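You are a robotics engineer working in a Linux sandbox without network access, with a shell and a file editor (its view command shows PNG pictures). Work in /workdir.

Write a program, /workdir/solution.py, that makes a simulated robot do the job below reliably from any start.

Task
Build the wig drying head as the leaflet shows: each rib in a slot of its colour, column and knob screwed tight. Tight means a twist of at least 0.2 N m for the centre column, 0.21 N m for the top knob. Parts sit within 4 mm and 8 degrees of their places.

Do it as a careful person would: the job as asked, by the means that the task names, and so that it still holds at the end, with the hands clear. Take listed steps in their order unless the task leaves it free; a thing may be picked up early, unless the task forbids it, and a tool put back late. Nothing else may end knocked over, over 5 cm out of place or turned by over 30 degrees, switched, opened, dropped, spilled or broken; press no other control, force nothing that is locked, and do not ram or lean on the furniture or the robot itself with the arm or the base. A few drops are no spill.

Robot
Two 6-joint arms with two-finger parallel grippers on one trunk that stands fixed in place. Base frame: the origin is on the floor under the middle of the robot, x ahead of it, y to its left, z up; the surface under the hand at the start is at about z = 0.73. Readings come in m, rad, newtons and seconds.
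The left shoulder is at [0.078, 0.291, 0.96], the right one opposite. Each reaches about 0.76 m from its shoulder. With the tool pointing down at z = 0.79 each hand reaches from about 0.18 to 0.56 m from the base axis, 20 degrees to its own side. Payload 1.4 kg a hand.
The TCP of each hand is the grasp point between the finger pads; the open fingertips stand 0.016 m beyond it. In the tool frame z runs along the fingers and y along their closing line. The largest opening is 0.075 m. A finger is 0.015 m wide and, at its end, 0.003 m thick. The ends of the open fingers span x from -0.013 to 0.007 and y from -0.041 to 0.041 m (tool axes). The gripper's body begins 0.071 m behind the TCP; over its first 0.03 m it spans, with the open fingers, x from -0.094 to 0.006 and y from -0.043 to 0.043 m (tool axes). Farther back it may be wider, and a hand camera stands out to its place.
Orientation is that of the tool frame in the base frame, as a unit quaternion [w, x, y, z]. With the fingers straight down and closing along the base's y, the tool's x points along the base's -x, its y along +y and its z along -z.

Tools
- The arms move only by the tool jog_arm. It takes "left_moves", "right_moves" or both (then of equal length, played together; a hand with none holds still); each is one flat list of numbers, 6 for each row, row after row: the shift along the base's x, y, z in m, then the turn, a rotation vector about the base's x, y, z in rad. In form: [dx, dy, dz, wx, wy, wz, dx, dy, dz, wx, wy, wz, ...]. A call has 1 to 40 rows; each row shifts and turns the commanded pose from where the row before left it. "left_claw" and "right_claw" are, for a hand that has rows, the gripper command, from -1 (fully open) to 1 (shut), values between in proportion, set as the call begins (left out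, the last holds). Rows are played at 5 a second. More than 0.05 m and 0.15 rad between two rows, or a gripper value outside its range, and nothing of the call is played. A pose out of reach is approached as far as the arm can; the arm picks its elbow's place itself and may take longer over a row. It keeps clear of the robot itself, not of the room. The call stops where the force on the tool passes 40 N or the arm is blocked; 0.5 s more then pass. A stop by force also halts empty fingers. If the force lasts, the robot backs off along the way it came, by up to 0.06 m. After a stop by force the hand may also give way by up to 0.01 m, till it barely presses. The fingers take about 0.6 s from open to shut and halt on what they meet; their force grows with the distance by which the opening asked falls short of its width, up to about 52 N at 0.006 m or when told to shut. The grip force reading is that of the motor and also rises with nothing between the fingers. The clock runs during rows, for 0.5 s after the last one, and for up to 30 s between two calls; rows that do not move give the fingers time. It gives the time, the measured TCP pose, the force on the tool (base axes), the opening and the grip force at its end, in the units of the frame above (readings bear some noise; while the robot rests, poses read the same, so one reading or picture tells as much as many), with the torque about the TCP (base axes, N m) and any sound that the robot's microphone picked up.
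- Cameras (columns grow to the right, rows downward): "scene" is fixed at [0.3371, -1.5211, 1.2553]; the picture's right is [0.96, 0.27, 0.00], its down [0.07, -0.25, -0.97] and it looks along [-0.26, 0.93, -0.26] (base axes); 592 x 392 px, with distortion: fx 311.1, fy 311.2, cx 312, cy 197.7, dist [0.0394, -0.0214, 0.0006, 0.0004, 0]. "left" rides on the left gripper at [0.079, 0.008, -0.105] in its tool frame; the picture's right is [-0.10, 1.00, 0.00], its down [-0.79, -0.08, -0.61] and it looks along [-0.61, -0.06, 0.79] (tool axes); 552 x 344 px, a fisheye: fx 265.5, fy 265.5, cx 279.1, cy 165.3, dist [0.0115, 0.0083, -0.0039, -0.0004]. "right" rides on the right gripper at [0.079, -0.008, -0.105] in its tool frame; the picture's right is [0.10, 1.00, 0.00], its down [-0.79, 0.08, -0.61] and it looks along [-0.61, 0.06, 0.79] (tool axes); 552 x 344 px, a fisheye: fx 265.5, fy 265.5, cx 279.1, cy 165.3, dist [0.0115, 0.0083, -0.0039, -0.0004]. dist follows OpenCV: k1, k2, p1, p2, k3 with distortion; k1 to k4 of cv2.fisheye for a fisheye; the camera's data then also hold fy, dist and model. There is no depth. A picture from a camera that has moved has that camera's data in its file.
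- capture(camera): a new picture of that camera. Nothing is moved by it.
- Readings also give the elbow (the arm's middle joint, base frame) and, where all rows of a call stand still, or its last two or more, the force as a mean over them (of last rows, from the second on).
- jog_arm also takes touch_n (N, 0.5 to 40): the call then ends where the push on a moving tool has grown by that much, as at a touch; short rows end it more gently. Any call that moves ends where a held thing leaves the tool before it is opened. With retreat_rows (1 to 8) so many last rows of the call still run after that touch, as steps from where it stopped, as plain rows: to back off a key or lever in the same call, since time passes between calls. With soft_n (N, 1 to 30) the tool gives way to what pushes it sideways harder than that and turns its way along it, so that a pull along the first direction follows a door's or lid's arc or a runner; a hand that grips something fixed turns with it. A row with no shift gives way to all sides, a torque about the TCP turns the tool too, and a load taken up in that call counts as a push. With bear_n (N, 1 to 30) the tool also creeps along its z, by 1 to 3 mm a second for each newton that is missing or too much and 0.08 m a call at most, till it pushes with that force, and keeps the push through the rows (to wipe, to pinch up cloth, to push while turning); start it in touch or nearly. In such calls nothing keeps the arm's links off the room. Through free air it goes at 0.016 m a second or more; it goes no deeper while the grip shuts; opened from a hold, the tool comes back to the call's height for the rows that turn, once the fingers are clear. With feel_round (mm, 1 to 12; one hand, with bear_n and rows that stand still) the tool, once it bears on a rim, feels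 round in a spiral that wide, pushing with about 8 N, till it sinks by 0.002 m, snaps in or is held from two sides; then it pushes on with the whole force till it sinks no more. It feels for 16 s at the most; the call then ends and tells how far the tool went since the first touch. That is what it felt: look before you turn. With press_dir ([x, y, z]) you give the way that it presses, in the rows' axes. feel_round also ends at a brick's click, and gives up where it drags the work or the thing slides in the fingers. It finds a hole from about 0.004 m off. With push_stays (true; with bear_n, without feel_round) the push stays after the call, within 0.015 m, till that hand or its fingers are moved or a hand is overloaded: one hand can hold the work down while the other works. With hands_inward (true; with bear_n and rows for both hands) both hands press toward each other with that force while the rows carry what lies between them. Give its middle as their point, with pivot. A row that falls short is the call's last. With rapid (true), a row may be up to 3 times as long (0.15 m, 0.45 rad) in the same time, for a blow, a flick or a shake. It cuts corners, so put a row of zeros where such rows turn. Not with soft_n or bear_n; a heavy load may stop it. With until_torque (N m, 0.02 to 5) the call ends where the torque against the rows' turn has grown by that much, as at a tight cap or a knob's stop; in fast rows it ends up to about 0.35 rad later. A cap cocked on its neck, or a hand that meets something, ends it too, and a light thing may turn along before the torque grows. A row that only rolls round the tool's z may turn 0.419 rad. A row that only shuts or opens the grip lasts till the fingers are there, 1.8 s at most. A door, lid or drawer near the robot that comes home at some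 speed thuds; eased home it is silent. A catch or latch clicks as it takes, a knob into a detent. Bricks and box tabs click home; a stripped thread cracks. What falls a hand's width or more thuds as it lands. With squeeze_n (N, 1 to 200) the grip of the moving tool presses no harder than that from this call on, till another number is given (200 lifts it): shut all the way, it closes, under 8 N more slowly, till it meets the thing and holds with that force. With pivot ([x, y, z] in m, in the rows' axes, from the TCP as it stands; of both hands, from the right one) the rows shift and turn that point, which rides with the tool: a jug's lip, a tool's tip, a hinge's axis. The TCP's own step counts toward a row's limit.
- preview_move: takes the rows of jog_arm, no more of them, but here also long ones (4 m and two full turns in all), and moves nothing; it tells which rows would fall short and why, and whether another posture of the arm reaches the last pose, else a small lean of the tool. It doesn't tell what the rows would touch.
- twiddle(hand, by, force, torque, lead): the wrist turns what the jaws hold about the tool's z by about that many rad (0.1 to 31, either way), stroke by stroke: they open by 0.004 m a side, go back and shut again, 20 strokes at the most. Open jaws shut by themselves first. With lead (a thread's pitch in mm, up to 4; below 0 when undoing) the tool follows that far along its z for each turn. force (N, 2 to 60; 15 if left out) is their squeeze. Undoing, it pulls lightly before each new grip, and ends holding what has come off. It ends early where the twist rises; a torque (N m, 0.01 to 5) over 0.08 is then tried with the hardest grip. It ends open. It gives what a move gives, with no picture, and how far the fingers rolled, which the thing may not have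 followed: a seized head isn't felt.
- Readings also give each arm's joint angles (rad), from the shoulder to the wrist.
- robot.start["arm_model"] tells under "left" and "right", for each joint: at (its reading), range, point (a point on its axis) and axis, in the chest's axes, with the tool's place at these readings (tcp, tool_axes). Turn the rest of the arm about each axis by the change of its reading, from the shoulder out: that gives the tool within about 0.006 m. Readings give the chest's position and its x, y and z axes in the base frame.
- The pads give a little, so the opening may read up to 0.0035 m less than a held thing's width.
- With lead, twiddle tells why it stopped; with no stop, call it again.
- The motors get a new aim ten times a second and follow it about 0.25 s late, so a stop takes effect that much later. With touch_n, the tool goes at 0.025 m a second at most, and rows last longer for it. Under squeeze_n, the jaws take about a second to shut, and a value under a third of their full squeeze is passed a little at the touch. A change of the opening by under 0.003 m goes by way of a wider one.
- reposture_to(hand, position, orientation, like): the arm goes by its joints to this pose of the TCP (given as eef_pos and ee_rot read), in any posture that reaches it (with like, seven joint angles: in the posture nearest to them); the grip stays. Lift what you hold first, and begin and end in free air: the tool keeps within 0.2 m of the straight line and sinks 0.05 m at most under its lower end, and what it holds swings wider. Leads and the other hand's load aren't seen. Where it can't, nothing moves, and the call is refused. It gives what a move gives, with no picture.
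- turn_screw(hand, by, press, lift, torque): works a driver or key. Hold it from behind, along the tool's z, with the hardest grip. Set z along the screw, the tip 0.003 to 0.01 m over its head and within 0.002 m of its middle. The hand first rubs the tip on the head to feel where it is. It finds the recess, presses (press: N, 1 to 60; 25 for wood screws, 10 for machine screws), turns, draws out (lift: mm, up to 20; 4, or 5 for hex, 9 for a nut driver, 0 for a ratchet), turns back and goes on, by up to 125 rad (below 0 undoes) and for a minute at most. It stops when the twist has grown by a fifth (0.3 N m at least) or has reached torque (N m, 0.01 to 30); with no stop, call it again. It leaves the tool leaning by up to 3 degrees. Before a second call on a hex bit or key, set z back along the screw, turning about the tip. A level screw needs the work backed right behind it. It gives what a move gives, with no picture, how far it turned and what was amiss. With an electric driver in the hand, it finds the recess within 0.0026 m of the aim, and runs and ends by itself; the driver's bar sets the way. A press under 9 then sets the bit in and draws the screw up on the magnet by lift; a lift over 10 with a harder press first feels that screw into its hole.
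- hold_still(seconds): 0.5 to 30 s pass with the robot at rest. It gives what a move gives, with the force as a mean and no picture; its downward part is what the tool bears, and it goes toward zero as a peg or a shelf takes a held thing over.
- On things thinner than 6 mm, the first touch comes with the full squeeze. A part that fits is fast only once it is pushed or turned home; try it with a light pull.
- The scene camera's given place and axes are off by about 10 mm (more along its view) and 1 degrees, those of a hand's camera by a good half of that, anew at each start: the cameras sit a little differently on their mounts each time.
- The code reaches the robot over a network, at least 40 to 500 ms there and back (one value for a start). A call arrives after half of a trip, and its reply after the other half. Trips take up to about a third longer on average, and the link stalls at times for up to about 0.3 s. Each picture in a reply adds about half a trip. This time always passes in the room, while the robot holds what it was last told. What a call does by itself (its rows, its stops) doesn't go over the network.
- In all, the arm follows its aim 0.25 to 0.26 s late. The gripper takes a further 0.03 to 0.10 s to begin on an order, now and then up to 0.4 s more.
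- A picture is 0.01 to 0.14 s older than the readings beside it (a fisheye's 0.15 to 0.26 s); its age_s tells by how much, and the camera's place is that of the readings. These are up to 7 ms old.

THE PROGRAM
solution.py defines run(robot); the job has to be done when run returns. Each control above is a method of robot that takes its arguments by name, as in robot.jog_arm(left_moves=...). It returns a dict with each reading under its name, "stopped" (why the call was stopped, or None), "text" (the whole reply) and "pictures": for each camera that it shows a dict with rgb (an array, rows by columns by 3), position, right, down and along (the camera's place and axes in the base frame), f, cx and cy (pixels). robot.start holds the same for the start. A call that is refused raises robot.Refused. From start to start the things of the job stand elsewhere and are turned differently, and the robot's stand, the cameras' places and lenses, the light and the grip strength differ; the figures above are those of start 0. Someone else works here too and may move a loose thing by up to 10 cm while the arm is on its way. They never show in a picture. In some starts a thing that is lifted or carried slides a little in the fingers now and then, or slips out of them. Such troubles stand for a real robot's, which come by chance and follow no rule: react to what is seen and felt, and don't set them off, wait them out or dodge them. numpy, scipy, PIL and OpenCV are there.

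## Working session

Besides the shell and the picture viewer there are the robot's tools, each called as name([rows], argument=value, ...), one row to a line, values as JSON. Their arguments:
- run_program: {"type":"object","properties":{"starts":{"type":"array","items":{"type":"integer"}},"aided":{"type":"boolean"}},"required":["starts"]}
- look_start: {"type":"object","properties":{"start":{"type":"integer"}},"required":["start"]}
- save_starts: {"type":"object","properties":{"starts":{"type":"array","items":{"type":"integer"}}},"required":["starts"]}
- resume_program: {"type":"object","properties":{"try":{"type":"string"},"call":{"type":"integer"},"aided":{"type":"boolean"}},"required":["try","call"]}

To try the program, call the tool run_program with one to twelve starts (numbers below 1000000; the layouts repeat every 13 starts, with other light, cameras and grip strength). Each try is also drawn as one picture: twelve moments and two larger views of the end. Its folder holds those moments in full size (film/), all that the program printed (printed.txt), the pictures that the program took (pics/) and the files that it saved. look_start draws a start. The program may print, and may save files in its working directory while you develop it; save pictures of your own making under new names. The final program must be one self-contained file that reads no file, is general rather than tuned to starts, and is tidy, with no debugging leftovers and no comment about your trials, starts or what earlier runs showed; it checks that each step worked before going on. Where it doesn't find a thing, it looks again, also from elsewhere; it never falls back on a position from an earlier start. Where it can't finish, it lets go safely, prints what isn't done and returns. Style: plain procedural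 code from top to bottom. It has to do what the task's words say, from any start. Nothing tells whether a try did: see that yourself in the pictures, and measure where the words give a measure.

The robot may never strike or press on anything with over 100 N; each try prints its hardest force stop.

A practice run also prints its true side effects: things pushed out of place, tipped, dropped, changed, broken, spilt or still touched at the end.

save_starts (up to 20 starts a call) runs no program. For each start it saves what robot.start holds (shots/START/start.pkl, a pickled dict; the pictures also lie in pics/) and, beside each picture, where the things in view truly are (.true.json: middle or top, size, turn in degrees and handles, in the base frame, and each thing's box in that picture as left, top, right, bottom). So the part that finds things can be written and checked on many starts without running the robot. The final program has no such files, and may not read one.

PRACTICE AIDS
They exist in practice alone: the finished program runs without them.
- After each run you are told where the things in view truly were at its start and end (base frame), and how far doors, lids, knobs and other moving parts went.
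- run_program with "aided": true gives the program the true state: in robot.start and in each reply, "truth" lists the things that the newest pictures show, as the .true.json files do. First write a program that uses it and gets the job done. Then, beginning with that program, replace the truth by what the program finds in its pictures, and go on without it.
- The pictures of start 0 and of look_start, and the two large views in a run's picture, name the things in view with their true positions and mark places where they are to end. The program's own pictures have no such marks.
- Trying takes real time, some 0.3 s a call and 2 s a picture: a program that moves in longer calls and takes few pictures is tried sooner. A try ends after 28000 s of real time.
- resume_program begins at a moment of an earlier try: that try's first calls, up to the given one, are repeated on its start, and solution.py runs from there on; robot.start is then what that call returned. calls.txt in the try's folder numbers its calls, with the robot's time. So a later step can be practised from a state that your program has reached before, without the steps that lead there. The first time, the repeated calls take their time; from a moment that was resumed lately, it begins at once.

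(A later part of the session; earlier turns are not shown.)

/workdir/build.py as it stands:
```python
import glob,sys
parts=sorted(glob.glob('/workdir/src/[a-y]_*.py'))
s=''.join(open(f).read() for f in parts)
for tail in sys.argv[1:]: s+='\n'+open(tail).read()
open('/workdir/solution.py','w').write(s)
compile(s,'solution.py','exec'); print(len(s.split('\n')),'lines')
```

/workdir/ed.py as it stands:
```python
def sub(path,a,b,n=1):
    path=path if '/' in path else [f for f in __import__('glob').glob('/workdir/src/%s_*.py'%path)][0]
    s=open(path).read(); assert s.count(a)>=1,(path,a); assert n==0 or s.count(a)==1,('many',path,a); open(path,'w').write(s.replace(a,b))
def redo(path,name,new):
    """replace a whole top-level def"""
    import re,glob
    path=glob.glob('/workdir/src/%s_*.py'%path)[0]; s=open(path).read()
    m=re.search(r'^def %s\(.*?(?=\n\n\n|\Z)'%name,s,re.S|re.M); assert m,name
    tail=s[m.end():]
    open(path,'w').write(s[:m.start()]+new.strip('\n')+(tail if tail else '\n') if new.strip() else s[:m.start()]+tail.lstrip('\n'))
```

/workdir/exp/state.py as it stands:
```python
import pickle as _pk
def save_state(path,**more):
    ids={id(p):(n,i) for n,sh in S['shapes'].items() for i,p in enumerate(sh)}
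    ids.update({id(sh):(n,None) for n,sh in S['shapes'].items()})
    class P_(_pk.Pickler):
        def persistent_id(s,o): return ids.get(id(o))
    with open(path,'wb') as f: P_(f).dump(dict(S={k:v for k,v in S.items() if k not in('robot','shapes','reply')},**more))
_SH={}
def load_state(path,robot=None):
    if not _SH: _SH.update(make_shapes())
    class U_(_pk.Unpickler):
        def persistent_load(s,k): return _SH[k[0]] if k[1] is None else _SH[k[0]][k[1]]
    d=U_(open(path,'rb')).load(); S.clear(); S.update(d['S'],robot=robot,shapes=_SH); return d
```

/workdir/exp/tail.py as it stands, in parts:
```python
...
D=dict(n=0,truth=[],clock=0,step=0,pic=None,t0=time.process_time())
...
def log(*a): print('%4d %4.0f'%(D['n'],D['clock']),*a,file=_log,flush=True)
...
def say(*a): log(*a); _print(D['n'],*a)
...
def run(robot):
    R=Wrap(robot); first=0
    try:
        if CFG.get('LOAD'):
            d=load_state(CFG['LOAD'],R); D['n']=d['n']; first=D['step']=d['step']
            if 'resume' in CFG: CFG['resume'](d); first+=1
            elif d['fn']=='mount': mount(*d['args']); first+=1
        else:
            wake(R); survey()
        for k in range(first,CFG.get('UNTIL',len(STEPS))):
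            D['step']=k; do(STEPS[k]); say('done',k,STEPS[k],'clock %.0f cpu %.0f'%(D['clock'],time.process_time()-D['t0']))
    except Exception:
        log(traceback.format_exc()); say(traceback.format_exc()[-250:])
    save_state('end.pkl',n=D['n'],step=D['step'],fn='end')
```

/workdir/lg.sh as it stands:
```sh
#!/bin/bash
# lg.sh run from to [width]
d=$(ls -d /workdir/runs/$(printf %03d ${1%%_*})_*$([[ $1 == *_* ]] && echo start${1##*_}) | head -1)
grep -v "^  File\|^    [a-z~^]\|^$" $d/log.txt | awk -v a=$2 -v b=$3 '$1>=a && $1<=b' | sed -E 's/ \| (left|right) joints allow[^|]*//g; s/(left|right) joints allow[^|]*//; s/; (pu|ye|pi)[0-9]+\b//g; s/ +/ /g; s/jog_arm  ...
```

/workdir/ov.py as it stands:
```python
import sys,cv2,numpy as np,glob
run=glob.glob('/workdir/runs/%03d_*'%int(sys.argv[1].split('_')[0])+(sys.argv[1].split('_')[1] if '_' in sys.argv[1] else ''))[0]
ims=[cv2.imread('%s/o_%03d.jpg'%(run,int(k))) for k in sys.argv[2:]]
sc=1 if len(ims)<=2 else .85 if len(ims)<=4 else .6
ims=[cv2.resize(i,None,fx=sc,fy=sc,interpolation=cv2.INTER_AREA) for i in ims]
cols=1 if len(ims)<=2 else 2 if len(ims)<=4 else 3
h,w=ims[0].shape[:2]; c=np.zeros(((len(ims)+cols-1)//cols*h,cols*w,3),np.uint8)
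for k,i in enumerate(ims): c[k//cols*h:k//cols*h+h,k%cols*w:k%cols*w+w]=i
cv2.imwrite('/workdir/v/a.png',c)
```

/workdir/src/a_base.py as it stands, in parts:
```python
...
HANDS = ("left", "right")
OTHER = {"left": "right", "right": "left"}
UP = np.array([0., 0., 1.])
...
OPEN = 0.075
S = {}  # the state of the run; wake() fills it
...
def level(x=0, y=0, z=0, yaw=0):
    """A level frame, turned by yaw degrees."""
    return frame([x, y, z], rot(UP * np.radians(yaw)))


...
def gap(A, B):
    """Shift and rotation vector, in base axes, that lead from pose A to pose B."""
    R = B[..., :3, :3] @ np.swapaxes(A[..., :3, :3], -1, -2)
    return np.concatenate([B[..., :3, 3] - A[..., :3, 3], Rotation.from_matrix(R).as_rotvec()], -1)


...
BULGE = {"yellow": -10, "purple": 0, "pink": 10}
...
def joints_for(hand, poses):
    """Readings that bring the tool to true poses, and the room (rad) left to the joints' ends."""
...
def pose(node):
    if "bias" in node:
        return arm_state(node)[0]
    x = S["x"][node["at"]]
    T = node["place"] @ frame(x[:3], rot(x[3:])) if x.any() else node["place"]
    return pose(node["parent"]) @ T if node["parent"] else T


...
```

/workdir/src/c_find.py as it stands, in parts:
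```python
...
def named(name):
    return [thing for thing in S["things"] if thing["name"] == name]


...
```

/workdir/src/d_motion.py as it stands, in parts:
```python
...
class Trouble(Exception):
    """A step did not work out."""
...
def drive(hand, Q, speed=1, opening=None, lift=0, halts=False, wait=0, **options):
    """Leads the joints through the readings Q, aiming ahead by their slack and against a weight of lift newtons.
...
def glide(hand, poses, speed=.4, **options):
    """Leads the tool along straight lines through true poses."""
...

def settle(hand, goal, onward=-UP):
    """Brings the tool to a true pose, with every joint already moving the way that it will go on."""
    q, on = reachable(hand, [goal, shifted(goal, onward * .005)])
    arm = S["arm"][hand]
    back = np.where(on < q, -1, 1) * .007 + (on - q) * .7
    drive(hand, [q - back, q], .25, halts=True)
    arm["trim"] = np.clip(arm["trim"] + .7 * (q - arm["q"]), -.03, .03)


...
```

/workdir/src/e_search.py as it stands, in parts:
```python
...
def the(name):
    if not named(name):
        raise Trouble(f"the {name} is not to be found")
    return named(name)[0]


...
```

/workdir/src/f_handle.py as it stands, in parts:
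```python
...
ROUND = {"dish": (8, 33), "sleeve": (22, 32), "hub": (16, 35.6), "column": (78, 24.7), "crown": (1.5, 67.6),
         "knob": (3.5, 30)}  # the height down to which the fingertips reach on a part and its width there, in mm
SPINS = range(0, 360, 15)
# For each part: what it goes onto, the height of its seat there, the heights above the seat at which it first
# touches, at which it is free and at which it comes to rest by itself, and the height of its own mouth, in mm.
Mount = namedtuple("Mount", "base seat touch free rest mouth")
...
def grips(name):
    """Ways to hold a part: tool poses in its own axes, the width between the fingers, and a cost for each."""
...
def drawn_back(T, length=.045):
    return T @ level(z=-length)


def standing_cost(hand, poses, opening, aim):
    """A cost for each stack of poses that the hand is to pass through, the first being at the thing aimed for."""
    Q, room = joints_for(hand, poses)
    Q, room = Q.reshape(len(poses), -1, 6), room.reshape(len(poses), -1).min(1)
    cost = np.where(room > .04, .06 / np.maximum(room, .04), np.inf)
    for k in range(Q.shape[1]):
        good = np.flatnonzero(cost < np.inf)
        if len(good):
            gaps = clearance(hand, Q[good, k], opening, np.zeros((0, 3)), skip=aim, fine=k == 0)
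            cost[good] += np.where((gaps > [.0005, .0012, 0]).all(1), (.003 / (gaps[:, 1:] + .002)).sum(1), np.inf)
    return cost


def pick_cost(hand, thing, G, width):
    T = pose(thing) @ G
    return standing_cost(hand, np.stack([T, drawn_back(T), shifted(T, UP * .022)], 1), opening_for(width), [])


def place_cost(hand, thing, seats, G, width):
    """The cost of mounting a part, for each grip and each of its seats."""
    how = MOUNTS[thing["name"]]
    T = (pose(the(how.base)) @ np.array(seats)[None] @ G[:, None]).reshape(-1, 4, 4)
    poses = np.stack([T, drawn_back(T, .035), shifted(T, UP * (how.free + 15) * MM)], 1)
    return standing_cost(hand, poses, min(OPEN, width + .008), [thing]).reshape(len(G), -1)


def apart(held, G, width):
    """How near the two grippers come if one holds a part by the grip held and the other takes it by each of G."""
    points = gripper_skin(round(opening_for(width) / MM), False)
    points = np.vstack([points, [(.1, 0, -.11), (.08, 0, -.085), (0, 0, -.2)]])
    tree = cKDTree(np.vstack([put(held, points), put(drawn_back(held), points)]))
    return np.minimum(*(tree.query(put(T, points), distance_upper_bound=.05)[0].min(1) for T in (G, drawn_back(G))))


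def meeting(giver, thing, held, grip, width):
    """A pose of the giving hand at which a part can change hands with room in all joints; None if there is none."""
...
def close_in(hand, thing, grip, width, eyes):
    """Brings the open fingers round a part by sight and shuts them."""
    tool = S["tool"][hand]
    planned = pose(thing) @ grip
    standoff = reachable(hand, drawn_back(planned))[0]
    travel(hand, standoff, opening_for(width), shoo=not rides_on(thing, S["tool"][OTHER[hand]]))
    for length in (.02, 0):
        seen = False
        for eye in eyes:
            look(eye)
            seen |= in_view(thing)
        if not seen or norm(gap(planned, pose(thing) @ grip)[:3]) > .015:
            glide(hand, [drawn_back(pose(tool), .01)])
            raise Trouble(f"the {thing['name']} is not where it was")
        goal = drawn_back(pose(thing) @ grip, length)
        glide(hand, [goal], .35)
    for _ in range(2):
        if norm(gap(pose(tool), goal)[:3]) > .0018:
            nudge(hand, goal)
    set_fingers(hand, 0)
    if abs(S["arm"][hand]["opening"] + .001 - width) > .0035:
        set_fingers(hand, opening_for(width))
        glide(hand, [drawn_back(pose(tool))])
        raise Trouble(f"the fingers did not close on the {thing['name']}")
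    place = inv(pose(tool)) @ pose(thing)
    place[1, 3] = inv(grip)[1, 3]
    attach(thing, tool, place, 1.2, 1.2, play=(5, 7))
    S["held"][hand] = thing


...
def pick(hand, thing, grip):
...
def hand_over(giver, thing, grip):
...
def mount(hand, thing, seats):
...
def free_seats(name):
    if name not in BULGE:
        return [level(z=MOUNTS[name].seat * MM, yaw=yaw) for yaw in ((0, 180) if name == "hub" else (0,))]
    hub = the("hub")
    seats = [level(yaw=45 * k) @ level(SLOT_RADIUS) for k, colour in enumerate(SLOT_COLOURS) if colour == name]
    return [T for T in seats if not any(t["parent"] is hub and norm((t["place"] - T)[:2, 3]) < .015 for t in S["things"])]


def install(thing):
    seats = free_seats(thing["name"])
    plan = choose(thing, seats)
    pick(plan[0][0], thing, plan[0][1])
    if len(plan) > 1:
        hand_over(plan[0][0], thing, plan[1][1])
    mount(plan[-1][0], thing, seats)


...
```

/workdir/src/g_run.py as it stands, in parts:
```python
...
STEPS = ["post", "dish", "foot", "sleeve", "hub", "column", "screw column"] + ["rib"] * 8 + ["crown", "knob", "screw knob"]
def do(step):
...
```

```bash
cd /workdir; cat > /tmp/e.py <<'EOF'
exec(open('/workdir/ed.py').read())
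redo('f','choose','''
def variety(G, cost, count=14):
    """The cheapest grips, leaving out those that are much like a cheaper one."""
    chosen = []
    for k in np.argsort(cost)[:np.sum(cost < np.inf)]:
        if all(norm(gap(G[k], G[other]) * [1, 1, 1, .03, .03, .03]) > .014 for other in chosen):
            chosen.append(k)
    return chosen[:count]


def choose(thing, seats):
    """Plans the hands and grips that take a part to a seat: a list of one (hand, grip) or, with a hand-over, two."""
    name = thing["name"]
    G, width, liking = grips(name)
    picks = {hand: pick_cost(hand, thing, G, width) + liking / 2 + thing.get(hand, 0) for hand in HANDS}
    places = {hand: place_cost(hand, thing, seats, G, width) + liking[:, None] for hand in HANDS}
    if name in ROUND and name != "hub":  # a round part may end turned any way
        places = {hand: np.repeat(cost.reshape(-1, len(SPINS)).min(1), len(SPINS))[:, None]
                  for hand, cost in places.items()}
    if name in BULGE:  # seats that the other ribs can't be taken to in one hand are filled first
        others = [t for t in named(name) if t is not thing and t["parent"] is not the("hub")]
        direct = [(pick_cost(hand, t, G, width)[:, None] + places[hand]).min(0) for t in others for hand in HANDS]
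        ease = (HAND_OVER + 2 - np.min(direct + [np.full(len(seats), HAND_OVER + 2)], 0))
        places = {hand: cost + ease for hand, cost in places.items()}
    plans = []
    for hand in HANDS:
        total = picks[hand][:, None] + places[hand]
        grip, seat = np.unravel_index(np.argmin(total), total.shape)
        plans.append((total.min(), seat, [(hand, grip)]))
        then = places[OTHER[hand]]
        takes = np.flatnonzero(then.min(1) < np.inf)
        if picks[hand].min() + then.min() + HAND_OVER < plans[-1][0]:
            for first in variety(G, picks[hand]):
                plans += [(picks[hand][first] + then[k].min() + HAND_OVER + .04 / room - .8, np.argmin(then[k]),
                           [(hand, first), (OTHER[hand], k)])
                          for k, room in zip(takes, apart(G[first], G[takes], width).clip(max=.05)) if room > .027]
    for cost, seat, steps in sorted(plans)[:30]:
        steps = [(hand, G[k]) for hand, k in steps]
        if cost < np.inf and (len(steps) == 1 or meeting(steps[0][0], thing, steps[0][1], steps[1][1], width) is not None):
            return steps, seats[seat]
    raise Trouble(f"no way to take the {name} to its place")
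''')
sub('f','''SPINS = range(0, 360, 15)
''','''SPINS = range(0, 360, 15)
HAND_OVER = 1.2  # the cost of changing hands, on the scale of the costs of cramped poses
''')
redo('f','install','''
def install(thing):
    plan, seat = choose(thing, free_seats(thing["name"]))
    pick(plan[0][0], thing, plan[0][1])
    if len(plan) > 1:
        hand_over(plan[0][0], thing, plan[1][1])
    mount(plan[-1][0], thing, [seat])
''')
EOF
python3 /tmp/e.py; python3 build.py; (PRE=1 timeout 560 python3 fake.py 0 1 2 > /tmp/f0.txt 2>&1 &) ; PRE=1 timeout 560 python3 fake.py 9 3 4 > /tmp/f9.txt 2>&1; sleep 10; cut -c1-150 /tmp/f0.txt /tmp/f9.txt | grep -v "way \|rib cpu"
```

```text
1829 lines
   take r pink at [-31.   0. 115.] pitch 80 head 43 [ 0.76 -0.18  0.85] room [0.28]
   take l pink at [36.  0. 74.] pitch 44 head 12 [0.45 0.17 1.06] room [0.74]
   put  l slot 66 pitch 20 head 66 room [0.62] gaps [130.65  47.36 172.85] eye [-228.97  -22.42   99.81]
   take r purple at [-31.   0. 115.] pitch 80 head 43 [ 0.73 -0.15  0.85] room [0.61]
   take l purple at [27. -0. 50.] pitch 60 head -119 [ 0.45 -0.05  1.07] room [0.61]
   put  l slot 111 pitch 50 head -69 room [0.35] gaps [105.83  19.75  56.12] eye [-157.92 -150.92   87.48]
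   take r yellow at [-31.   0. 115.] pitch 80 head 43 [ 0.7  -0.11  0.85] room [0.82]
   take l yellow at [18. -0. 72.] pitch 68 head -117 [ 0.5  -0.02  1.11] room [0.51]
   put  l slot 156 pitch 50 head -24 room [0.42] gaps [128.33  35.13   3.87] eye [ -39.39 -210.26   89.92]
   take r purple at [-31.   0. 116.] pitch 70 head 43 [ 0.67 -0.08  0.85] room [0.88]
   take l purple at [26.  0. 74.] pitch 49 head -6 [0.42 0.12 1.  ] room [0.77]
   put  l slot -159 pitch 20 head -159 room [0.59] gaps [130.65  45.39  41.59] eye [  52.72 -246.27  133.05]
   take l purple at [20.  0. 90.] pitch 0 head 20 [0.4  0.26 0.83] room [0.7]
   put  l slot 21 pitch 0 head 21 room [0.36] gaps [147.    27.16 175.83] eye [  67.93 -186.5    20.23]
   take l yellow at [ 9.  0. 89.] pitch 10 head 20 [0.37 0.3  0.83] room [0.96]
   put  l slot -24 pitch 10 head -24 room [0.51] gaps [145.53  15.08 151.12] eye [-160.84 -197.96  155.33]
   take l pink at [29.  0. 90.] pitch 0 head 20 [0.37 0.35 0.83] room [0.74]
   put  l slot -114 pitch 0 head -114 room [0.35] gaps [147.    28.68  99.25] eye [  78.07 -313.96  105.44]
   take l purple at [19.  0. 89.] pitch 10 head 20 [0.35 0.39 0.83] room [0.93]
   put  l slot -69 pitch 10 head -69 room [0.49] gaps [145.53  21.36 140.49] eye [-182.22 -139.25   93.53]
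   take r crown at [-4. -3. 20.] pitch 35 head 8 [ 0.65 -0.27  0.75] room [0.55]
   put  r slot 21 pitch 35 head 51 room [1.02] gaps [189.9    6.3  128.24] eye [-102.34  228.95  104.52]
0 crown cpu 16.0 sim 34
   take l knob at [ 5.  0. 19.] pitch 37 head -21 [0.18 0.42 0.75] room [0.81]
   put  l slot 66 pitch 37 head 66 room [0.49] gaps [189.9    3.5  161.31] eye [   4.85 -190.66   80.68]
0 knob cpu 6.1 sim 34
   stroke left [  72 -144] 0
the knob is tight: 0.44 N m
TROUBLE 0 screw knob out of the left arm's reach
  File "/workdir/src/g_run.py", line 20, in do
    screw_home(the(step.split()[1]))
    ~~~~~~~~~~^^^^^^^^^^^^^^^^^^^^^^
  File "/workdir/src/f_handle.py", line 445, in screw_home
    glide(hand, [drawn_back(pose(S["tool"][hand]), .035)])
    ~~~~~^^^^^^^^^^^^^^^^^^^^^^^^^^^^^^^^^^^^^^^^^^^^^^^^^
  File "/workdir/src/d_motion.py", line 177, in glide
    drive(hand, reachable(hand, way), speed, **options)
                ~~~~~~~~~^^^^^^^^^^^
  File "/workdir/src/d_motion.py", line 165, in reachable
    raise Trouble(f"out of the {hand} arm's reach")

total 0 cpu 129 sim 518 calls 211 looks 80
   take r pink at [-31.   0. 116.] pitch 70 head 36 [ 0.71 -0.19  0.85] room [0.8]
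   take l pink at [36.  0. 74.] pitch 66 head -48 [ 0.44 -0.13  1.03] room [0.52]
   put  l slot -159 pitch 20 head -159 room [0.62] gaps [130.65  47.36  33.6 ] eye [  68.24 -193.61    9.11]
   take r purple at [-31.   0. 116.] pitch 70 head 36 [ 0.68 -0.16  0.85] room [0.97]
   take l purple at [28. -0. 73.] pitch 58 head -76 [0.4  0.11 1.1 ] room [1.]
   put  l slot 156 pitch 40 head -24 room [0.55] gaps [128.08  41.14  28.03] eye [ -17.61 -234.36   67.67]
   take r yellow at [-30.   0. 116.] pitch 60 head 36 [ 0.65 -0.12  0.85] room [0.93]
   take l yellow at [19. -0. 49.] pitch 54 head -110 [0.41 0.01 0.94] room [0.63]
   put  l slot 111 pitch 60 head -69 room [0.22] gaps [83.85 20.5  50.03] eye [-138.32 -184.92  149.54]
   take r purple at [-30.   0. 116.] pitch 60 head 36 [ 0.63 -0.08  0.85] room [1.04]
   take l purple at [27. -0. 50.] pitch 74 head -104 [ 0.47 -0.11  0.91] room [0.62]
   put  l slot 66 pitch 50 head -114 room [0.33] gaps [105.83  19.75 165.06] eye [  79.13 -243.52  138.52]
   take l purple at [20.  0. 90.] pitch 0 head 15 [0.44 0.32 0.83] room [0.59]
   put  l slot -114 pitch 0 head -114 room [0.36] gaps [147.    27.16 103.09] eye [  74.54 -278.24   25.64]
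   take l purple at [19.  0. 89.] pitch 10 head 15 [0.4  0.45 0.83] room [0.86]
   put  l slot -24 pitch 10 head -24 room [0.49] gaps [145.53  21.83 156.87] eye [-103.57 -209.95   96.47]
   take l yellow at [ 9.  0. 89.] pitch 10 head 15 [0.42 0.36 0.83] room [0.89]
   put  l slot -69 pitch 10 head -69 room [0.51] gaps [145.53  15.08 141.99] eye [-224.65  -94.64  142.1 ]
   take l pink at [29.  0. 90.] pitch 0 head 15 [0.43 0.41 0.83] room [0.59]
   put  l slot 21 pitch 0 head 21 room [0.35] gaps [147.    28.68 181.79] eye [ -10.46 -239.46  146.68]
   take r crown at [-6. -1. 20.] pitch 40 head -10 [ 0.67 -0.33  0.75] room [0.59]
   put  r slot 21 pitch 40 head 36 room [1.12] gaps [190.     6.68 105.76] eye [-124.59  237.73   93.4 ]
1 crown cpu 8.4 sim 30
   take l knob at [ 4.  1. 20.] pitch 30 head -23 [0.22 0.35 0.75] room [0.81]
   put  l slot 51 pitch 30 head 66 room [0.44] gaps [190.     3.5  161.52] eye [ -16.77 -229.28   66.91]
1 knob cpu 8.1 sim 31
   stroke left [  72 -144] 0
the knob is tight: 0.44 N m
TROUBLE 1 screw knob out of the left arm's reach
  File "/workdir/src/g_run.py", line 20, in do
    screw_home(the(step.split()[1]))
    ~~~~~~~~~~^^^^^^^^^^^^^^^^^^^^^^
  File "/workdir/src/f_handle.py", line 445, in screw_home
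    glide(hand, [drawn_back(pose(S["tool"][hand]), .035)])
    ~~~~~^^^^^^^^^^^^^^^^^^^^^^^^^^^^^^^^^^^^^^^^^^^^^^^^^
  File "/workdir/src/d_motion.py", line 177, in glide
    drive(hand, reachable(hand, way), speed, **options)
                ~~~~~~~~~^^^^^^^^^^^
  File "/workdir/src/d_motion.py", line 165, in reachable
    raise Trouble(f"out of the {hand} arm's reach")

total 1 cpu 102 sim 483 calls 208 looks 80
   take r pink at [-31.   0. 116.] pitch 70 head 42 [ 0.69 -0.19  0.85] room [0.81]
   take l pink at [38. -0. 73.] pitch 63 head -88 [0.47 0.03 1.08] room [0.8]
   put  l slot 156 pitch 40 head -24 room [0.53] gaps [128.08  44.56  28.03] eye [ -23.79 -214.93  101.54]
   take r purple at [-30.   0. 116.] pitch 60 head 42 [ 0.66 -0.16  0.85] room [0.84]
   take l purple at [27. -0. 50.] pitch 66 head -112 [0.38 0.01 0.99] room [0.6]
   put  l slot 111 pitch 50 head -69 room [0.35] gaps [105.83  19.75  55.96] eye [-149.19 -159.36  136.16]
   take r yellow at [-30.   0. 116.] pitch 60 head 42 [ 0.63 -0.13  0.85] room [1.02]
   take l yellow at [18. -0. 50.] pitch 67 head -120 [ 0.43 -0.1   1.05] room [0.7]
   put  l slot 66 pitch 50 head -114 room [0.37] gaps [105.83  10.9  161.59] eye [  33.77 -201.7   206.71]
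   take r purple at [  0.   0. 106.] pitch 40 head 42 [ 0.63 -0.07  0.84] room [0.42]
   put  r slot 21 pitch 40 head 21 room [1.13] gaps [161.08   0.75  89.83] eye [-40.59 228.83  99.99]
   take l purple at [19.  0. 89.] pitch 10 head 27 [0.41 0.26 0.83] room [0.89]
   put  l slot -69 pitch 10 head -69 room [0.49] gaps [145.53  21.83 140.31] eye [-230.2   -17.55  116.74]
   take l yellow at [14.  0. 74.] pitch 0 head 27 [0.38 0.3  0.81] room [0.79]
   put  l slot -114 pitch 0 head -114 room [0.43] gaps [131.5   15.1  102.38] eye [  19.54 -296.67   53.25]
   take l pink at [28.  0. 89.] pitch 10 head 27 [0.37 0.34 0.83] room [0.96]
   put  l slot -24 pitch 10 head -24 room [0.47] gaps [145.53  16.55 162.82] eye [ -83.95 -220.8    84.85]
   take l purple at [25.  0. 74.] pitch 10 head 27 [0.35 0.38 0.81] room [0.6]
   put  l slot -159 pitch 10 head -159 room [0.51] gaps [130.89  27.03  57.77] eye [   9.81 -245.61    2.04]
   take r crown at [-6. -3. 20.] pitch 48 head 6 [ 0.71 -0.31  0.75] room [0.5]
   put  r slot 51 pitch 48 head 81 room [1.04] gaps [189.9    7.1  134.76] eye [-77.39 195.91 204.54]
2 crown cpu 8.8 sim 34
   take l knob at [ 3.  1. 22.] pitch 20 head 110 [0.27 0.46 0.75] room [0.64]
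   put  l slot 111 pitch 20 head -54 room [0.61] gaps [189.9    3.5  150.24] eye [-108.06 -243.82   85.2 ]
2 knob cpu 8.8 sim 34
   stroke left [  72 -144] 0
the knob is tight: 0.44 N m
TROUBLE 2 screw knob out of the left arm's reach
  File "/workdir/src/g_run.py", line 20, in do
    screw_home(the(step.split()[1]))
    ~~~~~~~~~~^^^^^^^^^^^^^^^^^^^^^^
  File "/workdir/src/f_handle.py", line 445, in screw_home
    glide(hand, [drawn_back(pose(S["tool"][hand]), .035)])
    ~~~~~^^^^^^^^^^^^^^^^^^^^^^^^^^^^^^^^^^^^^^^^^^^^^^^^^
  File "/workdir/src/d_motion.py", line 177, in glide
    drive(hand, reachable(hand, way), speed, **options)
                ~~~~~~~~~^^^^^^^^^^^
  File "/workdir/src/d_motion.py", line 165, in reachable
    raise Trouble(f"out of the {hand} arm's reach")

total 2 cpu 132 sim 490 calls 203 looks 78
   take r pink at [-31.   0. 114.] pitch 90 head 58 [ 0.73 -0.18  0.85] room [0.38]
   take l pink at [36.  0. 74.] pitch 46 head 1 [0.45 0.16 1.05] room [0.66]
   put  l slot -159 pitch 20 head -159 room [0.62] gaps [130.65  47.36  33.63] eye [  75.88 -266.22   67.35]
   take r purple at [-31.   0. 116.] pitch 70 head 58 [ 0.69 -0.16  0.85] room [0.56]
   take l purple at [28. -0. 73.] pitch 67 head -120 [ 0.41 -0.05  1.05] room [0.67]
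   put  l slot 156 pitch 40 head -24 room [0.55] gaps [128.08  41.14  28.03] eye [ -16.28 -219.33   88.49]
   take r yellow at [-30.   0. 116.] pitch 60 head 58 [ 0.65 -0.13  0.85] room [0.68]
   take l yellow at [19. -0. 49.] pitch 66 head -97 [0.49 0.13 0.96] room [0.6]
   put  l slot 111 pitch 60 head -69 room [0.22] gaps [83.85 20.5  50.02] eye [-137.18 -132.89  188.95]
   take r purple at [-31.   0. 114.] pitch 90 head 58 [ 0.61 -0.11  0.85] room [0.35]
   take l purple at [26.  0. 74.] pitch 48 head -2 [0.49 0.05 1.08] room [0.72]
   put  l slot 66 pitch 20 head 66 room [0.59] gaps [130.65  45.39 169.43] eye [  47.4  -226.93   70.94]
   take l purple at [20.  0. 90.] pitch 0 head 3 [0.37 0.41 0.83] room [0.72]
   put  l slot -114 pitch 0 head -114 room [0.36] gaps [147.    27.16 103.07] eye [  -3.89 -304.01    2.39]
   take l pink at [29.  0. 90.] pitch 0 head 3 [0.38 0.36 0.83] room [0.72]
   put  l slot 21 pitch 0 head 21 room [0.35] gaps [147.    28.68 181.79] eye [  45.96 -228.51   37.96]
   take l purple at [19.  0. 89.] pitch 10 head 3 [0.38 0.27 0.83] room [0.96]
   put  l slot -24 pitch 10 head -24 room [0.49] gaps [145.53  21.36 156.87] eye [-106.39 -236.09  149.76]
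   take l yellow at [14.  0. 74.] pitch 10 head 3 [0.37 0.32 0.81] room [0.94]
   put  l slot -69 pitch 10 head -69 room [0.56] gaps [130.03  10.88 141.12] eye [-178.75 -184.59  178.76]
   take r crown at [-3. -6. 20.] pitch 48 head -1 [ 0.72 -0.3   0.75] room [0.37]
   put  r slot 21 pitch 48 head 81 room [1.04] gaps [189.9    7.3  134.76] eye [-28.6  203.17 126.22]
9 crown cpu 10.7 sim 37
   take l knob at [ 4.  2. 20.] pitch 30 head -15 [0.2  0.33 0.75] room [0.78]
   put  l slot 36 pitch 30 head 66 room [0.44] gaps [189.9    3.5  161.52] eye [ -71.35 -179.71   55.18]
9 knob cpu 6.3 sim 34
   stroke left [  72 -144] 0
the knob is tight: 0.44 N m
TROUBLE 9 screw knob out of the left arm's reach
  File "/workdir/src/g_run.py", line 20, in do
    screw_home(the(step.split()[1]))
    ~~~~~~~~~~^^^^^^^^^^^^^^^^^^^^^^
  File "/workdir/src/f_handle.py", line 445, in screw_home
    glide(hand, [drawn_back(pose(S["tool"][hand]), .035)])
    ~~~~~^^^^^^^^^^^^^^^^^^^^^^^^^^^^^^^^^^^^^^^^^^^^^^^^^
  File "/workdir/src/d_motion.py", line 177, in glide
    drive(hand, reachable(hand, way), speed, **options)
                ~~~~~~~~~^^^^^^^^^^^
  File "/workdir/src/d_motion.py", line 165, in reachable
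    raise Trouble(f"out of the {hand} arm's reach")

total 9 cpu 122 sim 522 calls 212 looks 80
   take r pink at [-31.   0. 115.] pitch 80 head 47 [ 0.74 -0.2   0.85] room [0.45]
   take l pink at [36.  0. 74.] pitch 44 head 12 [0.45 0.17 1.06] room [0.74]
   put  l slot -159 pitch 20 head -159 room [0.62] gaps [130.65  47.36  33.57] eye [  30.21 -242.9    47.11]
   take r purple at [-31.   0. 115.] pitch 80 head 47 [ 0.71 -0.17  0.85] room [0.75]
   take l purple at [28. -0. 73.] pitch 61 head -110 [ 0.46 -0.07  1.02] room [0.73]
   put  l slot 156 pitch 40 head -24 room [0.55] gaps [128.08  41.14  28.03] eye [ -41.94 -224.15   95.47]
   take r yellow at [-31.   0. 116.] pitch 70 head 47 [ 0.68 -0.14  0.85] room [0.87]
   take l yellow at [19. -0. 49.] pitch 69 head -103 [0.47 0.03 1.04] room [0.8]
   put  l slot 111 pitch 60 head -69 room [0.22] gaps [83.85 20.5  50.06] eye [-131.82 -192.13  182.64]
   take r purple at [-31.   0. 114.] pitch 90 head 47 [ 0.64 -0.11  0.85] room [0.38]
   take l purple at [26.  0. 74.] pitch 54 head 8 [0.54 0.18 1.02] room [0.8]
   put  l slot 66 pitch 20 head 66 room [0.59] gaps [130.65  45.39 169.45] eye [  31.62 -224.87  181.6 ]
   take l purple at [20.  0. 90.] pitch 0 head 5 [0.41 0.42 0.83] room [0.62]
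   put  l slot -114 pitch 0 head -114 room [0.36] gaps [147.    27.16 103.11] eye [  67.59 -273.55   33.22]
   take l purple at [19.  0. 89.] pitch 10 head 5 [0.42 0.29 0.83] room [0.89]
   put  l slot -24 pitch 10 head -24 room [0.49] gaps [145.53  21.83 156.87] eye [-120.73 -192.99   78.26]
   take l pink at [29.  0. 90.] pitch 0 head 5 [0.42 0.38 0.83] room [0.62]
   put  l slot 21 pitch 0 head 21 room [0.35] gaps [147.    28.68 181.79] eye [ -14.01 -240.11  103.44]
   take l yellow at [14.  0. 74.] pitch 10 head 5 [0.41 0.33 0.81] room [0.96]
   put  l slot -69 pitch 10 head -69 room [0.56] gaps [130.03  10.88 141.16] eye [-226.05  -90.37  121.38]
   take r crown at [-3. -3. 21.] pitch 30 head -6 [ 0.6  -0.32  0.75] room [0.86]
   put  r slot -9 pitch 30 head 36 room [0.85] gaps [190.2    5.98 124.31] eye [-84.01 250.35  85.13]
3 crown cpu 20.2 sim 32
   take l knob at [ 3. -1. 21.] pitch 20 head -48 [0.26 0.35 0.75] room [0.74]
   put  l slot 81 pitch 20 head 66 room [0.37] gaps [190.2    3.5  160.41] eye [ -22.61 -213.39   33.77]
3 knob cpu 10.4 sim 32
   stroke left [  72 -144] 0
the knob is tight: 0.44 N m
TROUBLE 3 screw knob out of the left arm's reach
  File "/workdir/src/g_run.py", line 20, in do
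    screw_home(the(step.split()[1]))
    ~~~~~~~~~~^^^^^^^^^^^^^^^^^^^^^^
  File "/workdir/src/f_handle.py", line 445, in screw_home
    glide(hand, [drawn_back(pose(S["tool"][hand]), .035)])
    ~~~~~^^^^^^^^^^^^^^^^^^^^^^^^^^^^^^^^^^^^^^^^^^^^^^^^^
  File "/workdir/src/d_motion.py", line 177, in glide
    drive(hand, reachable(hand, way), speed, **options)
                ~~~~~~~~~^^^^^^^^^^^
  File "/workdir/src/d_motion.py", line 165, in reachable
    raise Trouble(f"out of the {hand} arm's reach")

total 3 cpu 104 sim 500 calls 210 looks 80
   take r pink at [-31.   0. 116.] pitch 70 head 17 [ 0.7  -0.18  0.85] room [0.95]
   take l pink at [36.  0. 74.] pitch 66 head -48 [ 0.44 -0.13  1.03] room [0.52]
   put  l slot -159 pitch 20 head -159 room [0.62] gaps [130.65  47.36  33.68] eye [  68.21 -193.62    9.11]
   take r purple at [-31.   0. 116.] pitch 70 head 17 [ 0.66 -0.05  0.85] room [0.97]
   take l purple at [28. -0. 73.] pitch 68 head -96 [0.38 0.18 1.08] room [0.6]
   put  l slot 156 pitch 40 head -24 room [0.55] gaps [128.08  41.14  28.03] eye [  -7.18 -220.39   59.29]
   take r purple at [-31.   0. 116.] pitch 70 head 17 [ 0.69 -0.14  0.85] room [0.98]
   take l purple at [26.  0. 74.] pitch 57 head -12 [ 0.44 -0.01  1.06] room [0.65]
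   put  l slot 66 pitch 20 head 66 room [0.59] gaps [130.65  45.39 169.45] eye [  28.95 -241.12   56.66]
   take r yellow at [-31.   0. 116.] pitch 70 head 17 [ 0.68 -0.1   0.85] room [0.99]
   take l yellow at [19. -0. 49.] pitch 59 head -102 [0.43 0.04 0.95] room [0.51]
   put  l slot 111 pitch 60 head -69 room [0.22] gaps [83.85 20.5  50.06] eye [-141.35 -183.07  131.55]
   take l purple at [20.  0. 90.] pitch 0 head 14 [0.4  0.3  0.83] room [0.69]
   put  l slot -114 pitch 0 head -114 room [0.36] gaps [147.    27.16 103.14] eye [-245.26 -197.15  170.89]
   take l purple at [19.  0. 89.] pitch 10 head 14 [0.37 0.43 0.83] room [0.94]
   put  l slot -24 pitch 10 head -24 room [0.49] gaps [145.53  21.83 156.87] eye [-104.37 -221.34   94.79]
   take l yellow at [ 9.  0. 89.] pitch 10 head 14 [0.38 0.34 0.83] room [0.95]
   put  l slot -69 pitch 10 head -69 room [0.52] gaps [145.53  15.08 142.02] eye [-246.68 -105.2   179.38]
   take l pink at [29.  0. 90.] pitch 0 head 14 [0.39 0.38 0.83] room [0.69]
   put  l slot 21 pitch 0 head 21 room [0.35] gaps [147.    28.68 181.79] eye [ -66.6  -223.6   121.98]
   take r crown at [-1. -4. 21.] pitch 30 head 2 [ 0.63 -0.3   0.75] room [0.59]
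   put  r slot -39 pitch 30 head 36 room [0.85] gaps [190.1    5.98 124.21] eye [-100.36  228.25   42.98]
4 crown cpu 8.9 sim 30
   take l knob at [ 4. -1. 20.] pitch 30 head -35 [0.23 0.39 0.75] room [0.81]
   put  l slot 81 pitch 30 head 66 room [0.44] gaps [190.1    3.5  161.52] eye [ -29.05 -217.82   46.75]
4 knob cpu 10.4 sim 36
   stroke left [  72 -144] 0
the knob is tight: 0.44 N m
TROUBLE 4 screw knob out of the left arm's reach
  File "/workdir/src/g_run.py", line 20, in do
    screw_home(the(step.split()[1]))
    ~~~~~~~~~~^^^^^^^^^^^^^^^^^^^^^^
  File "/workdir/src/f_handle.py", line 445, in screw_home
    glide(hand, [drawn_back(pose(S["tool"][hand]), .035)])
    ~~~~~^^^^^^^^^^^^^^^^^^^^^^^^^^^^^^^^^^^^^^^^^^^^^^^^^
  File "/workdir/src/d_motion.py", line 177, in glide
    drive(hand, reachable(hand, way), speed, **options)
                ~~~~~~~~~^^^^^^^^^^^
  File "/workdir/src/d_motion.py", line 165, in reachable
    raise Trouble(f"out of the {hand} arm's reach")

total 4 cpu 135 sim 498 calls 210 looks 80
```

```bash
cd /workdir; cat > /tmp/e.py <<'EOF'
exec(open('/workdir/ed.py').read())
sub('d','''def settle(hand, goal, onward=-UP):''','''def back_off(hand, length=.035):
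    """Draws the tool back along its fingers, as far as the arm reaches."""
    Q, room = joints_for(hand, [pose(S["tool"][hand]) @ level(z=-length * share) for share in (.25, .5, .75, 1)])
    if room[0] > 0:
        drive(hand, Q[np.minimum.accumulate(room) > 0], .4)


def settle(hand, goal, onward=-UP):''')
sub('f','glide(hand, [drawn_back(pose(tool), .01)])','back_off(hand, .01)')
sub('f','glide(hand, [drawn_back(pose(tool))])','back_off(hand, .045)')
sub('f','glide(hand, [drawn_back(pose(S["tool"][hand]), .035)])','back_off(hand)',0)
sub('f','def standing_cost(hand, poses, opening, aim):','def standing_cost(hand, poses, opening, aim, least=.0012):')
sub('f','(gaps > [.0005, .0012, 0])','(gaps > [.0005, least, 0])')
sub('f','''    return standing_cost(hand, poses, min(OPEN, width + .008), [thing]).reshape(len(G), -1)''','''    least = .004 if thing["name"] in BULGE and len(G) > 1 else .0012
    return standing_cost(hand, poses, min(OPEN, width + .008), [thing], least).reshape(len(G), -1)''')
sub('./exp/tail.py','''            D['step']=k; do(STEPS[k]); say(''','''            D['step']=k
            for attempt in range(3):
                try: do(STEPS[k]); break
                except Trouble as e:
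                    say('TROUBLE',e); log(traceback.format_exc())
                    if attempt==2 or any(S['held'].values()) or 'sit' in str(e) or 'tight' in str(e): raise
            say(''')
EOF
python3 /tmp/e.py; echo "UNTIL=18" > exp/cfg.py; python3 build.py exp/tail.py
```

```text
1917 lines
```

run_program(starts=[9,1], aided=true)

```text
start 9: the simulator could not run this start; take another

start 1: the program ran to its end; ended at 136 s after 61 calls; force stops 0; side effects: dh dish is still touched; picture: runs/028_start1/film.png
truly, at the start (base frame, m): iron foot middle [0.47, 0.065, 0.786], turned -55.0 degrees; drip dish middle [0.254, 0.158, 0.739], turned -55.0 degrees; neck sleeve middle [0.222, 0.279, 0.75], turned -91.0 degrees; slotted hub middle [0.474, -0.155, 0.743], turned -52.0 degrees; narrow rib middle [0.405, 0.355, 0.8], turned 15.0 degrees; medium rib middle [0.387, 0.443, 0.8], turned 15.0 degrees; wide rib middle [0.404, 0.401, 0.8], turned 15.0 degrees; medium rib middle [0.422, 0.313, 0.8], turned 15.0 degrees; narrow rib middle [0.674, -0.104, 0.8], turned 36.0 degrees; medium rib middle [0.651, -0.064, 0.8], turned 36.0 degrees; wide rib middle [0.735, -0.17, 0.8], turned 36.0 degrees; medium rib middle [0.705, -0.137, 0.8], turned 36.0 degrees; crown ring middle [0.675, -0.329, 0.736], turned -25.0 degrees; centre column middle [0.533, -0.342, 0.791], turned -38.0 degrees; top knob middle [0.219, 0.353, 0.739], turned -38.0 degrees; rib holder middle [0.407, 0.379, 0.739], turned -75.0 degrees
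truly, at the end (base frame, m): iron foot middle [0.458, 0.0, 0.786], turned -59.0 degrees; drip dish middle [0.464, 0.082, 0.837], turned -153.0 degrees; neck sleeve middle [0.222, 0.279, 0.75], turned -91.0 degrees; slotted hub middle [0.474, -0.155, 0.743], turned -52.0 degrees; narrow rib middle [0.405, 0.355, 0.8], turned 15.0 degrees; medium rib middle [0.387, 0.443, 0.8], turned 15.0 degrees; wide rib middle [0.404, 0.401, 0.8], turned 15.0 degrees; medium rib middle [0.422, 0.313, 0.8], turned 15.0 degrees; narrow rib middle [0.674, -0.104, 0.8], turned 36.0 degrees; medium rib middle [0.651, -0.064, 0.8], turned 36.0 degrees; wide rib middle [0.735, -0.17, 0.8], turned 36.0 degrees; medium rib middle [0.705, -0.137, 0.8], turned 36.0 degrees; crown ring middle [0.675, -0.329, 0.736], turned -25.0 degrees; centre column middle [0.533, -0.342, 0.791], turned -38.0 degrees; top knob middle [0.219, 0.353, 0.739], turned -38.0 degrees; rib holder middle [0.694, -0.117, 0.739], turned -54.0 degrees
16 done 0 post clock 37 cpu 18
61 TROUBLE the left hand was stopped: out of reach
61 options)
    ~~~~^^^^^^^^^^^^^^^^^^^^^^^^^^^^^^^^^^^^^^^^^^^
  File "solution.py", line 1047, in play
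    raise Trouble(f"the {hand} hand was stopped: {reply['stopped'] or 'out of reach'}")
<run_path>.Trouble: the left hand was stopped: out of reach
```

```bash
cd /workdir; ls runs | tail -4; ./lg.sh 28_1 14 62 200
```

```text
026_start9
027_start9
028_start1
028_start9
 14 32 look l fing 82; foot 99 e[-3 4 0]; dish 66 e[-5 2 0]; hub 84 e[0 4 0]; hold 93; colu 81 e[2 5 0]; crow 92 e[1 7 1]
 14 32 > look_at right
 15 37 r 10 [486.8 14.3 861.9] F [-1.3 -0.6 0.9] op 75.0 
 16 37 look r fing 96; dish 65 e[-8 3 0]; hold 65; slee 62 e[-6 1 0]; knob 94 e[-7 3 0]
 16 37 done 0 post clock 37 cpu 18
 16 37 > install dish
 16 37 > pick left dish
 16 37 > rest right
 17 45 r 13 [ 298. -322.1 1035.5] F [ 3.7 -0.1 1. ] op 75.0 
 17 45 > close_in left dish
 18 47 l 9 [261.3 143.9 793.5] F [0.3 0.7 1.2] op 48.8 
 19 47 look l fing 68; dish 99 e[-6 2 0]; hold 100 e[-7 3 0]
 20 50 l 2 [254.2 146.8 771.7] F [ 1.5 -1.3 0.8] op 48.8 
 21 50 look l fing 48; dish 91 e[-6 2 0]; hold 98 e[-7 3 0]
 22 51 l 2 [250.3 151.1 753. ] F [ 0.1 -0.9 1.2] op 48.8 
 23 52 l 1 [252.3 149.9 753.9] F [-2.9 1.8 1. ] op 48.8 
 24 54 l 1 [252.8 150. 753.9] F [-1.5 0.4 0. ] op 32.2 
 25 55 l 1 [252.7 149.7 754.1] F [-1.3 1.2 -0.2] op 32.2 
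 26 56 l 3 [255.3 148.2 777.7] F [-0.6 0.5 -2.1] op 32.2 
 26 56 > mount left dish
 27 61 l 17 [465.9 56.7 885.5] F [-4.7 5.1 -1.7] op 32.2 
 27 61 > watch right dish foot
 28 68 r 15 [ 467.7 -132.2 853.1] F [ 1.7 -1.9 0.5] op 75.0 
 29 68 look r fing 95; dish 65 e[-3 1 -1]; hold 66; slee 71 e[-6 0 0]; knob 88 e[-8 2 1]
 30 68 look l fing 69; dish 99 e[-4 5 0]; hold 99; slee 61 e[-8 0 0]; knob 99 e[-9 2 1]; hub 81 e[0 5 0]; hold 96 e[-1 8 0]; colu 86 e[4 6 0]; crow 59 e[1 8 1]
 30 68 > thread_in left dish foot
 30 68 > line_up left dish
 31 74 l 9 [467.3 50.7 865.5] F [1.3 0.2 2.5] op 32.1 
 32 76 l 8 [463.5 49.9 865.2] F [-0.4 2.2 2.6] op 31.9 
 33 79 l 8 [464.8 50.1 863.1] F [1.1 0.8 2.9] op 31.9 
 34 79 look r fing 98; dish 33 e[-3 5 4]; hold 62; slee 71 e[-7 0 0]; knob 85 e[-9 2 1]
 35 79 look l fing 74; dish 79 e[-5 4 1]; hold 99; slee 61 e[-7 0 0]; knob 99 e[-9 2 1]; hub 84 e[0 5 0]; hold 91 e[-1 8 0]; colu 92 e[4 6 0]; crow 54 e[1 8 1]
 36 86 l 12 [460.8 46. 871.2] F [ 0.8 -1.1 4.8] op 31.6 
 37 88 l 6 [462.4 46. 868.9] F [ 0.6 -0.3 6.4] op 31.5 
 38 90 l 8 [463.3 46.2 868. ] F [-0.7 -0.6 7.1] op 31.1 
 39 90 look r fing 99; hold 60; slee 71 e[-7 0 0]; knob 86 e[-9 2 1]
 40 90 look l fing 76; dish 90 e[-3 4 1]; hold 93; slee 55 e[-7 0 0]; knob 100 e[-9 2 1]; hub 99 e[0 5 0]; hold 81 e[-1 8 0]; colu 98 e[4 6 0]; crow 47 e[3 9 1]
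 41 97 l 7 [463.1 45.7 871.8] F [-3.4 2.4 10.2] op 31.1 
 42 99 l 6 [463. 45.8 872.3] F [-0.8 -2.8 11.1] op 31.1 
 43 101 l 6 [463.2 46.1 872. ] F [-1.4 0.6 9. ] op 31.1 
 44 101 look r fing 98; dish 64 e[-2 6 1]; hold 61; slee 72 e[-7 0 0]; knob 91 e[-9 2 1]
 45 101 look l fing 77; dish 92 e[-3 4 1]; hold 89; slee 61 e[-7 1 0]; knob 99 e[-9 2 1]; hub 99 e[0 5 0]; hold 86 e[-1 8 0]
 46 106 l 6 [463.7 45.7 872.4] F [-0.6 -5. 11.9] op 31.1 
 47 108 l 6 [463.8 46.6 871.5] F [-1.6 -3.7 11.3] op 31.1 
 48 110 l 6 [464.5 47. 871.8] F [-2.8 -3.4 11.3] op 31.1 
 49 110 look r fing 99; dish 61 e[-2 4 1]; hold 62; slee 68 e[-7 1 0]; knob 94 e[-9 2 1]
 50 110 look l fing 77; dish 92 e[-3 4 1]; hold 90; slee 62 e[-7 1 0]; knob 99 e[-9 2 1]; hub 99 e[0 5 0]; hold 86 e[-1 8 0]; colu 89 e[3 6 1]; crow 38 e[2 9 1]
 51 116 l 6 [464.9 47.4 872.1] F [-1.7 -3.6 10.4] op 31.1 
 52 117 l 3 [464.4 47.1 871.6] F [-2.8 -2.1 12.5] op 31.1 
 53 122 l 16 [473.9 54.6 866. ] F [-2.1 -0.6 12.8] op 31.1 
 53 122 standing [-1.6 10.9 96.9] lean 3.8
 54 122 l 1 [474.9 55.9 868.4] F [ 0.9 -5.3 5.6] op 31.1 
 55 124 l 2 [470.8 67.6 867.2] F [ 1.2 -2.4 -0.1] op 30.6 
 55 124 > line_up left dish
 56 126 l 8 [452.4 70. 831.1] F [ 0.8 -0.2 1.1] op 30.6 
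 57 129 l 10 [458.1 66.5 849.7] F [ 2.9 -1.6 1.5] op 30.9 
 58 132 l 9 [457.9 64.7 853.7] F [1.5 4.1 0.9] op 30.9 
 59 132 look r fing 98; dish 75 e[-3 0 1]; hold 62; slee 68 e[-7 1 0]; knob 95 e[-9 2 1]
 60 132 look l fing 78; dish 87 e[-4 4 1]; hold 92; slee 62 e[-7 1 0]; knob 99 e[-9 2 1]; hub 81 e[0 4 0]; hold 96 e[-1 8 0]
 61 136 l 9 [457.6 64.2 854.9] F [ 0.9 7.5 -2.3] op 30.9 left hand out of reach, approached as far as the arm can: row 4 (row 4: the arm would meet the other arm; short by 0.008 m and 0.017 rad)
 61 136 TROUBLE the left hand was stopped: out of reach
 61 136 Traceback (most recent call last):
 61 136 Traceback (most recent call last):
 61 136 options)
```

```bash
cd /workdir; ls -la runs/028_start9 | head -20; ls -la --time-style=full-iso runs/028_start1 | sort -k6,7 | sed -n '2,4p;$p'; ./lg.sh 28_1 0 14 220; free -m; ps aux --sort=-%cpu | head -5
```

```text
total 191276
drwxr-xr-x  4 agent agent  20480 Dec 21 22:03 .
drwxr-xr-x 33 agent agent   4096 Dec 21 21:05 ..
drwxr-xr-x  2 agent agent  36864 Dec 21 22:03 .link
-rw-r--r--  1 agent agent 182093 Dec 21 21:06 ck_010.pkl
-rw-r--r--  1 agent agent 182084 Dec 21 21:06 ck_014.pkl
-rw-r--r--  1 agent agent 182182 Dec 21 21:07 ck_023.pkl
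-rw-r--r--  1 agent agent 182350 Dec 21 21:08 ck_028.pkl
-rw-r--r--  1 agent agent 182158 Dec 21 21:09 ck_044.pkl
-rw-r--r--  1 agent agent 182072 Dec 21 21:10 ck_060.pkl
-rw-r--r--  1 agent agent 182187 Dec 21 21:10 ck_069.pkl
-rw-r--r--  1 agent agent 182374 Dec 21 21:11 ck_073.pkl
-rw-r--r--  1 agent agent 181986 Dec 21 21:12 ck_086.pkl
-rw-r--r--  1 agent agent 182139 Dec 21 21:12 ck_094.pkl
-rw-r--r--  1 agent agent 182164 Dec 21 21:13 ck_099.pkl
-rw-r--r--  1 agent agent 182061 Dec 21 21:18 ck_152.pkl
-rw-r--r--  1 agent agent 182162 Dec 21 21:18 ck_162.pkl
-rw-r--r--  1 agent agent 182168 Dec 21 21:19 ck_166.pkl
-rw-r--r--  1 agent agent 182104 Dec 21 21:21 ck_189.pkl
-rw-r--r--  1 agent agent 182032 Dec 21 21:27 ck_214.pkl
-rw-r--r--  1 agent agent    1104 1970-01-01 00:00:00.000000000 +0000 calls.txt
-rw-r--r--  1 agent agent 1340193 1970-01-01 00:00:00.000000000 +0000 film.png
drwxr-xr-x 33 agent agent    4096 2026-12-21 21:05:25.625140546 +0000 ..
drwxr-xr-x  4 agent agent    4096 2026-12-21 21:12:07.745154405 +0000 .
 1 3 l 8 [ 257.3 186.8 1022. ] F [-0.6 0.4 -1.5] op 75.3 
 2 3 look l fing 91 | missing hub holder column crown knob
 3 9 l 7 [ 272.4 441.5 1021.1] F [ 1.4 -0.9 0.8] op 75.3 
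 4 9 look l fing 88; foot 98 e[-14 -5 -0]; dish 100 e[-14 -0 -0]; hold 65 e[-8 -3 -0]; slee 61 e[-10 -0 -0] | missing hub holder column crown
 5 15 r 9 [ 372.6 -148.4 1016.7] F [-4.8 -2.5 -2.4] op 75.0 
 6 15 look r fing 88; foot 99 e[-5 1 0]; dish 80 e[-7 2 -0]; hold 89 e[-6 2 -0]; slee 70 e[-6 2 0]; knob 96 e[-7 4 0]
 7 22 r 5 [ 466.5 -308.9 993.2] F [-4.6 0.5 -1.3] op 75.0 
 8 22 look r fing 93; foot 98 e[-2 4 -0]; hub 80 e[ 1 5 -0]; hold 92; colu 86 e[ 4 6 -0]; crow 93 e[2 7 0]
 8 22 > look_at left
 9 25 l 5 [253.9 300.2 958.7] F [0.4 0.2 1.2] op 75.3 
 10 25 look l fing 88; foot 75 e[-2 4 0]; dish 79 e[-4 3 -0]; hold 87 e[-6 4 -0]; slee 93 e[-5 2 0]; knob 67 e[-6 4 0]; hub 61 e[ 1 5 -0]
 10 25 > look_at right
 11 28 r 5 [ 529.6 -217.3 959.5] F [-5.3 -0.1 -0.2] op 75.0 
 12 28 look r fing 97; foot 96 e[-2 4 0]; hold 90 e[-6 4 -0]; hub 100 e[ 0 4 -0]; hold 91; crow 93 e[0 7 0]
 12 28 > inspect_post
 12 28 > look_at left
 13 32 l 8 [465.3 133.1 905.4] F [-7.4 2.1 -1.6] op 75.3 
 14 32 look l fing 82; foot 99 e[-3 4 0]; dish 66 e[-5 2 0]; hub 84 e[0 4 0]; hold 93; colu 81 e[2 5 0]; crow 92 e[1 7 1]
 14 32 > look_at right
               total        used        free      shared  buff/cache   available
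Mem:            3987         300        3605          13         303        3686
Swap:              0           0           0
USER       PID %CPU %MEM    VSZ   RSS TTY      STAT START   TIME COMMAND
root      4869  0.4  0.0      0     0 ?        I    20:54   0:20 [kdamond.0]
root         1  0.3  0.3  67868 13416 ?        S<Ll 16:46   1:06 /process_api --firecracker-init --addr 0.0.0.0:2024 --max-ws-buffer-size 32768 --block-local-connections --log-vsock-port 5002 --control-vsock-port 5001 --listen-vsock-port 2024 --tcp-readiness-only --auth-required
root        38  0.0  0.0      0     0 ?        S    16:46   0:05 [kcompactd0]
```

```bash
cd /workdir; python3 ov.py 28_1 14 16 29 34
```

```text
(no output)
```

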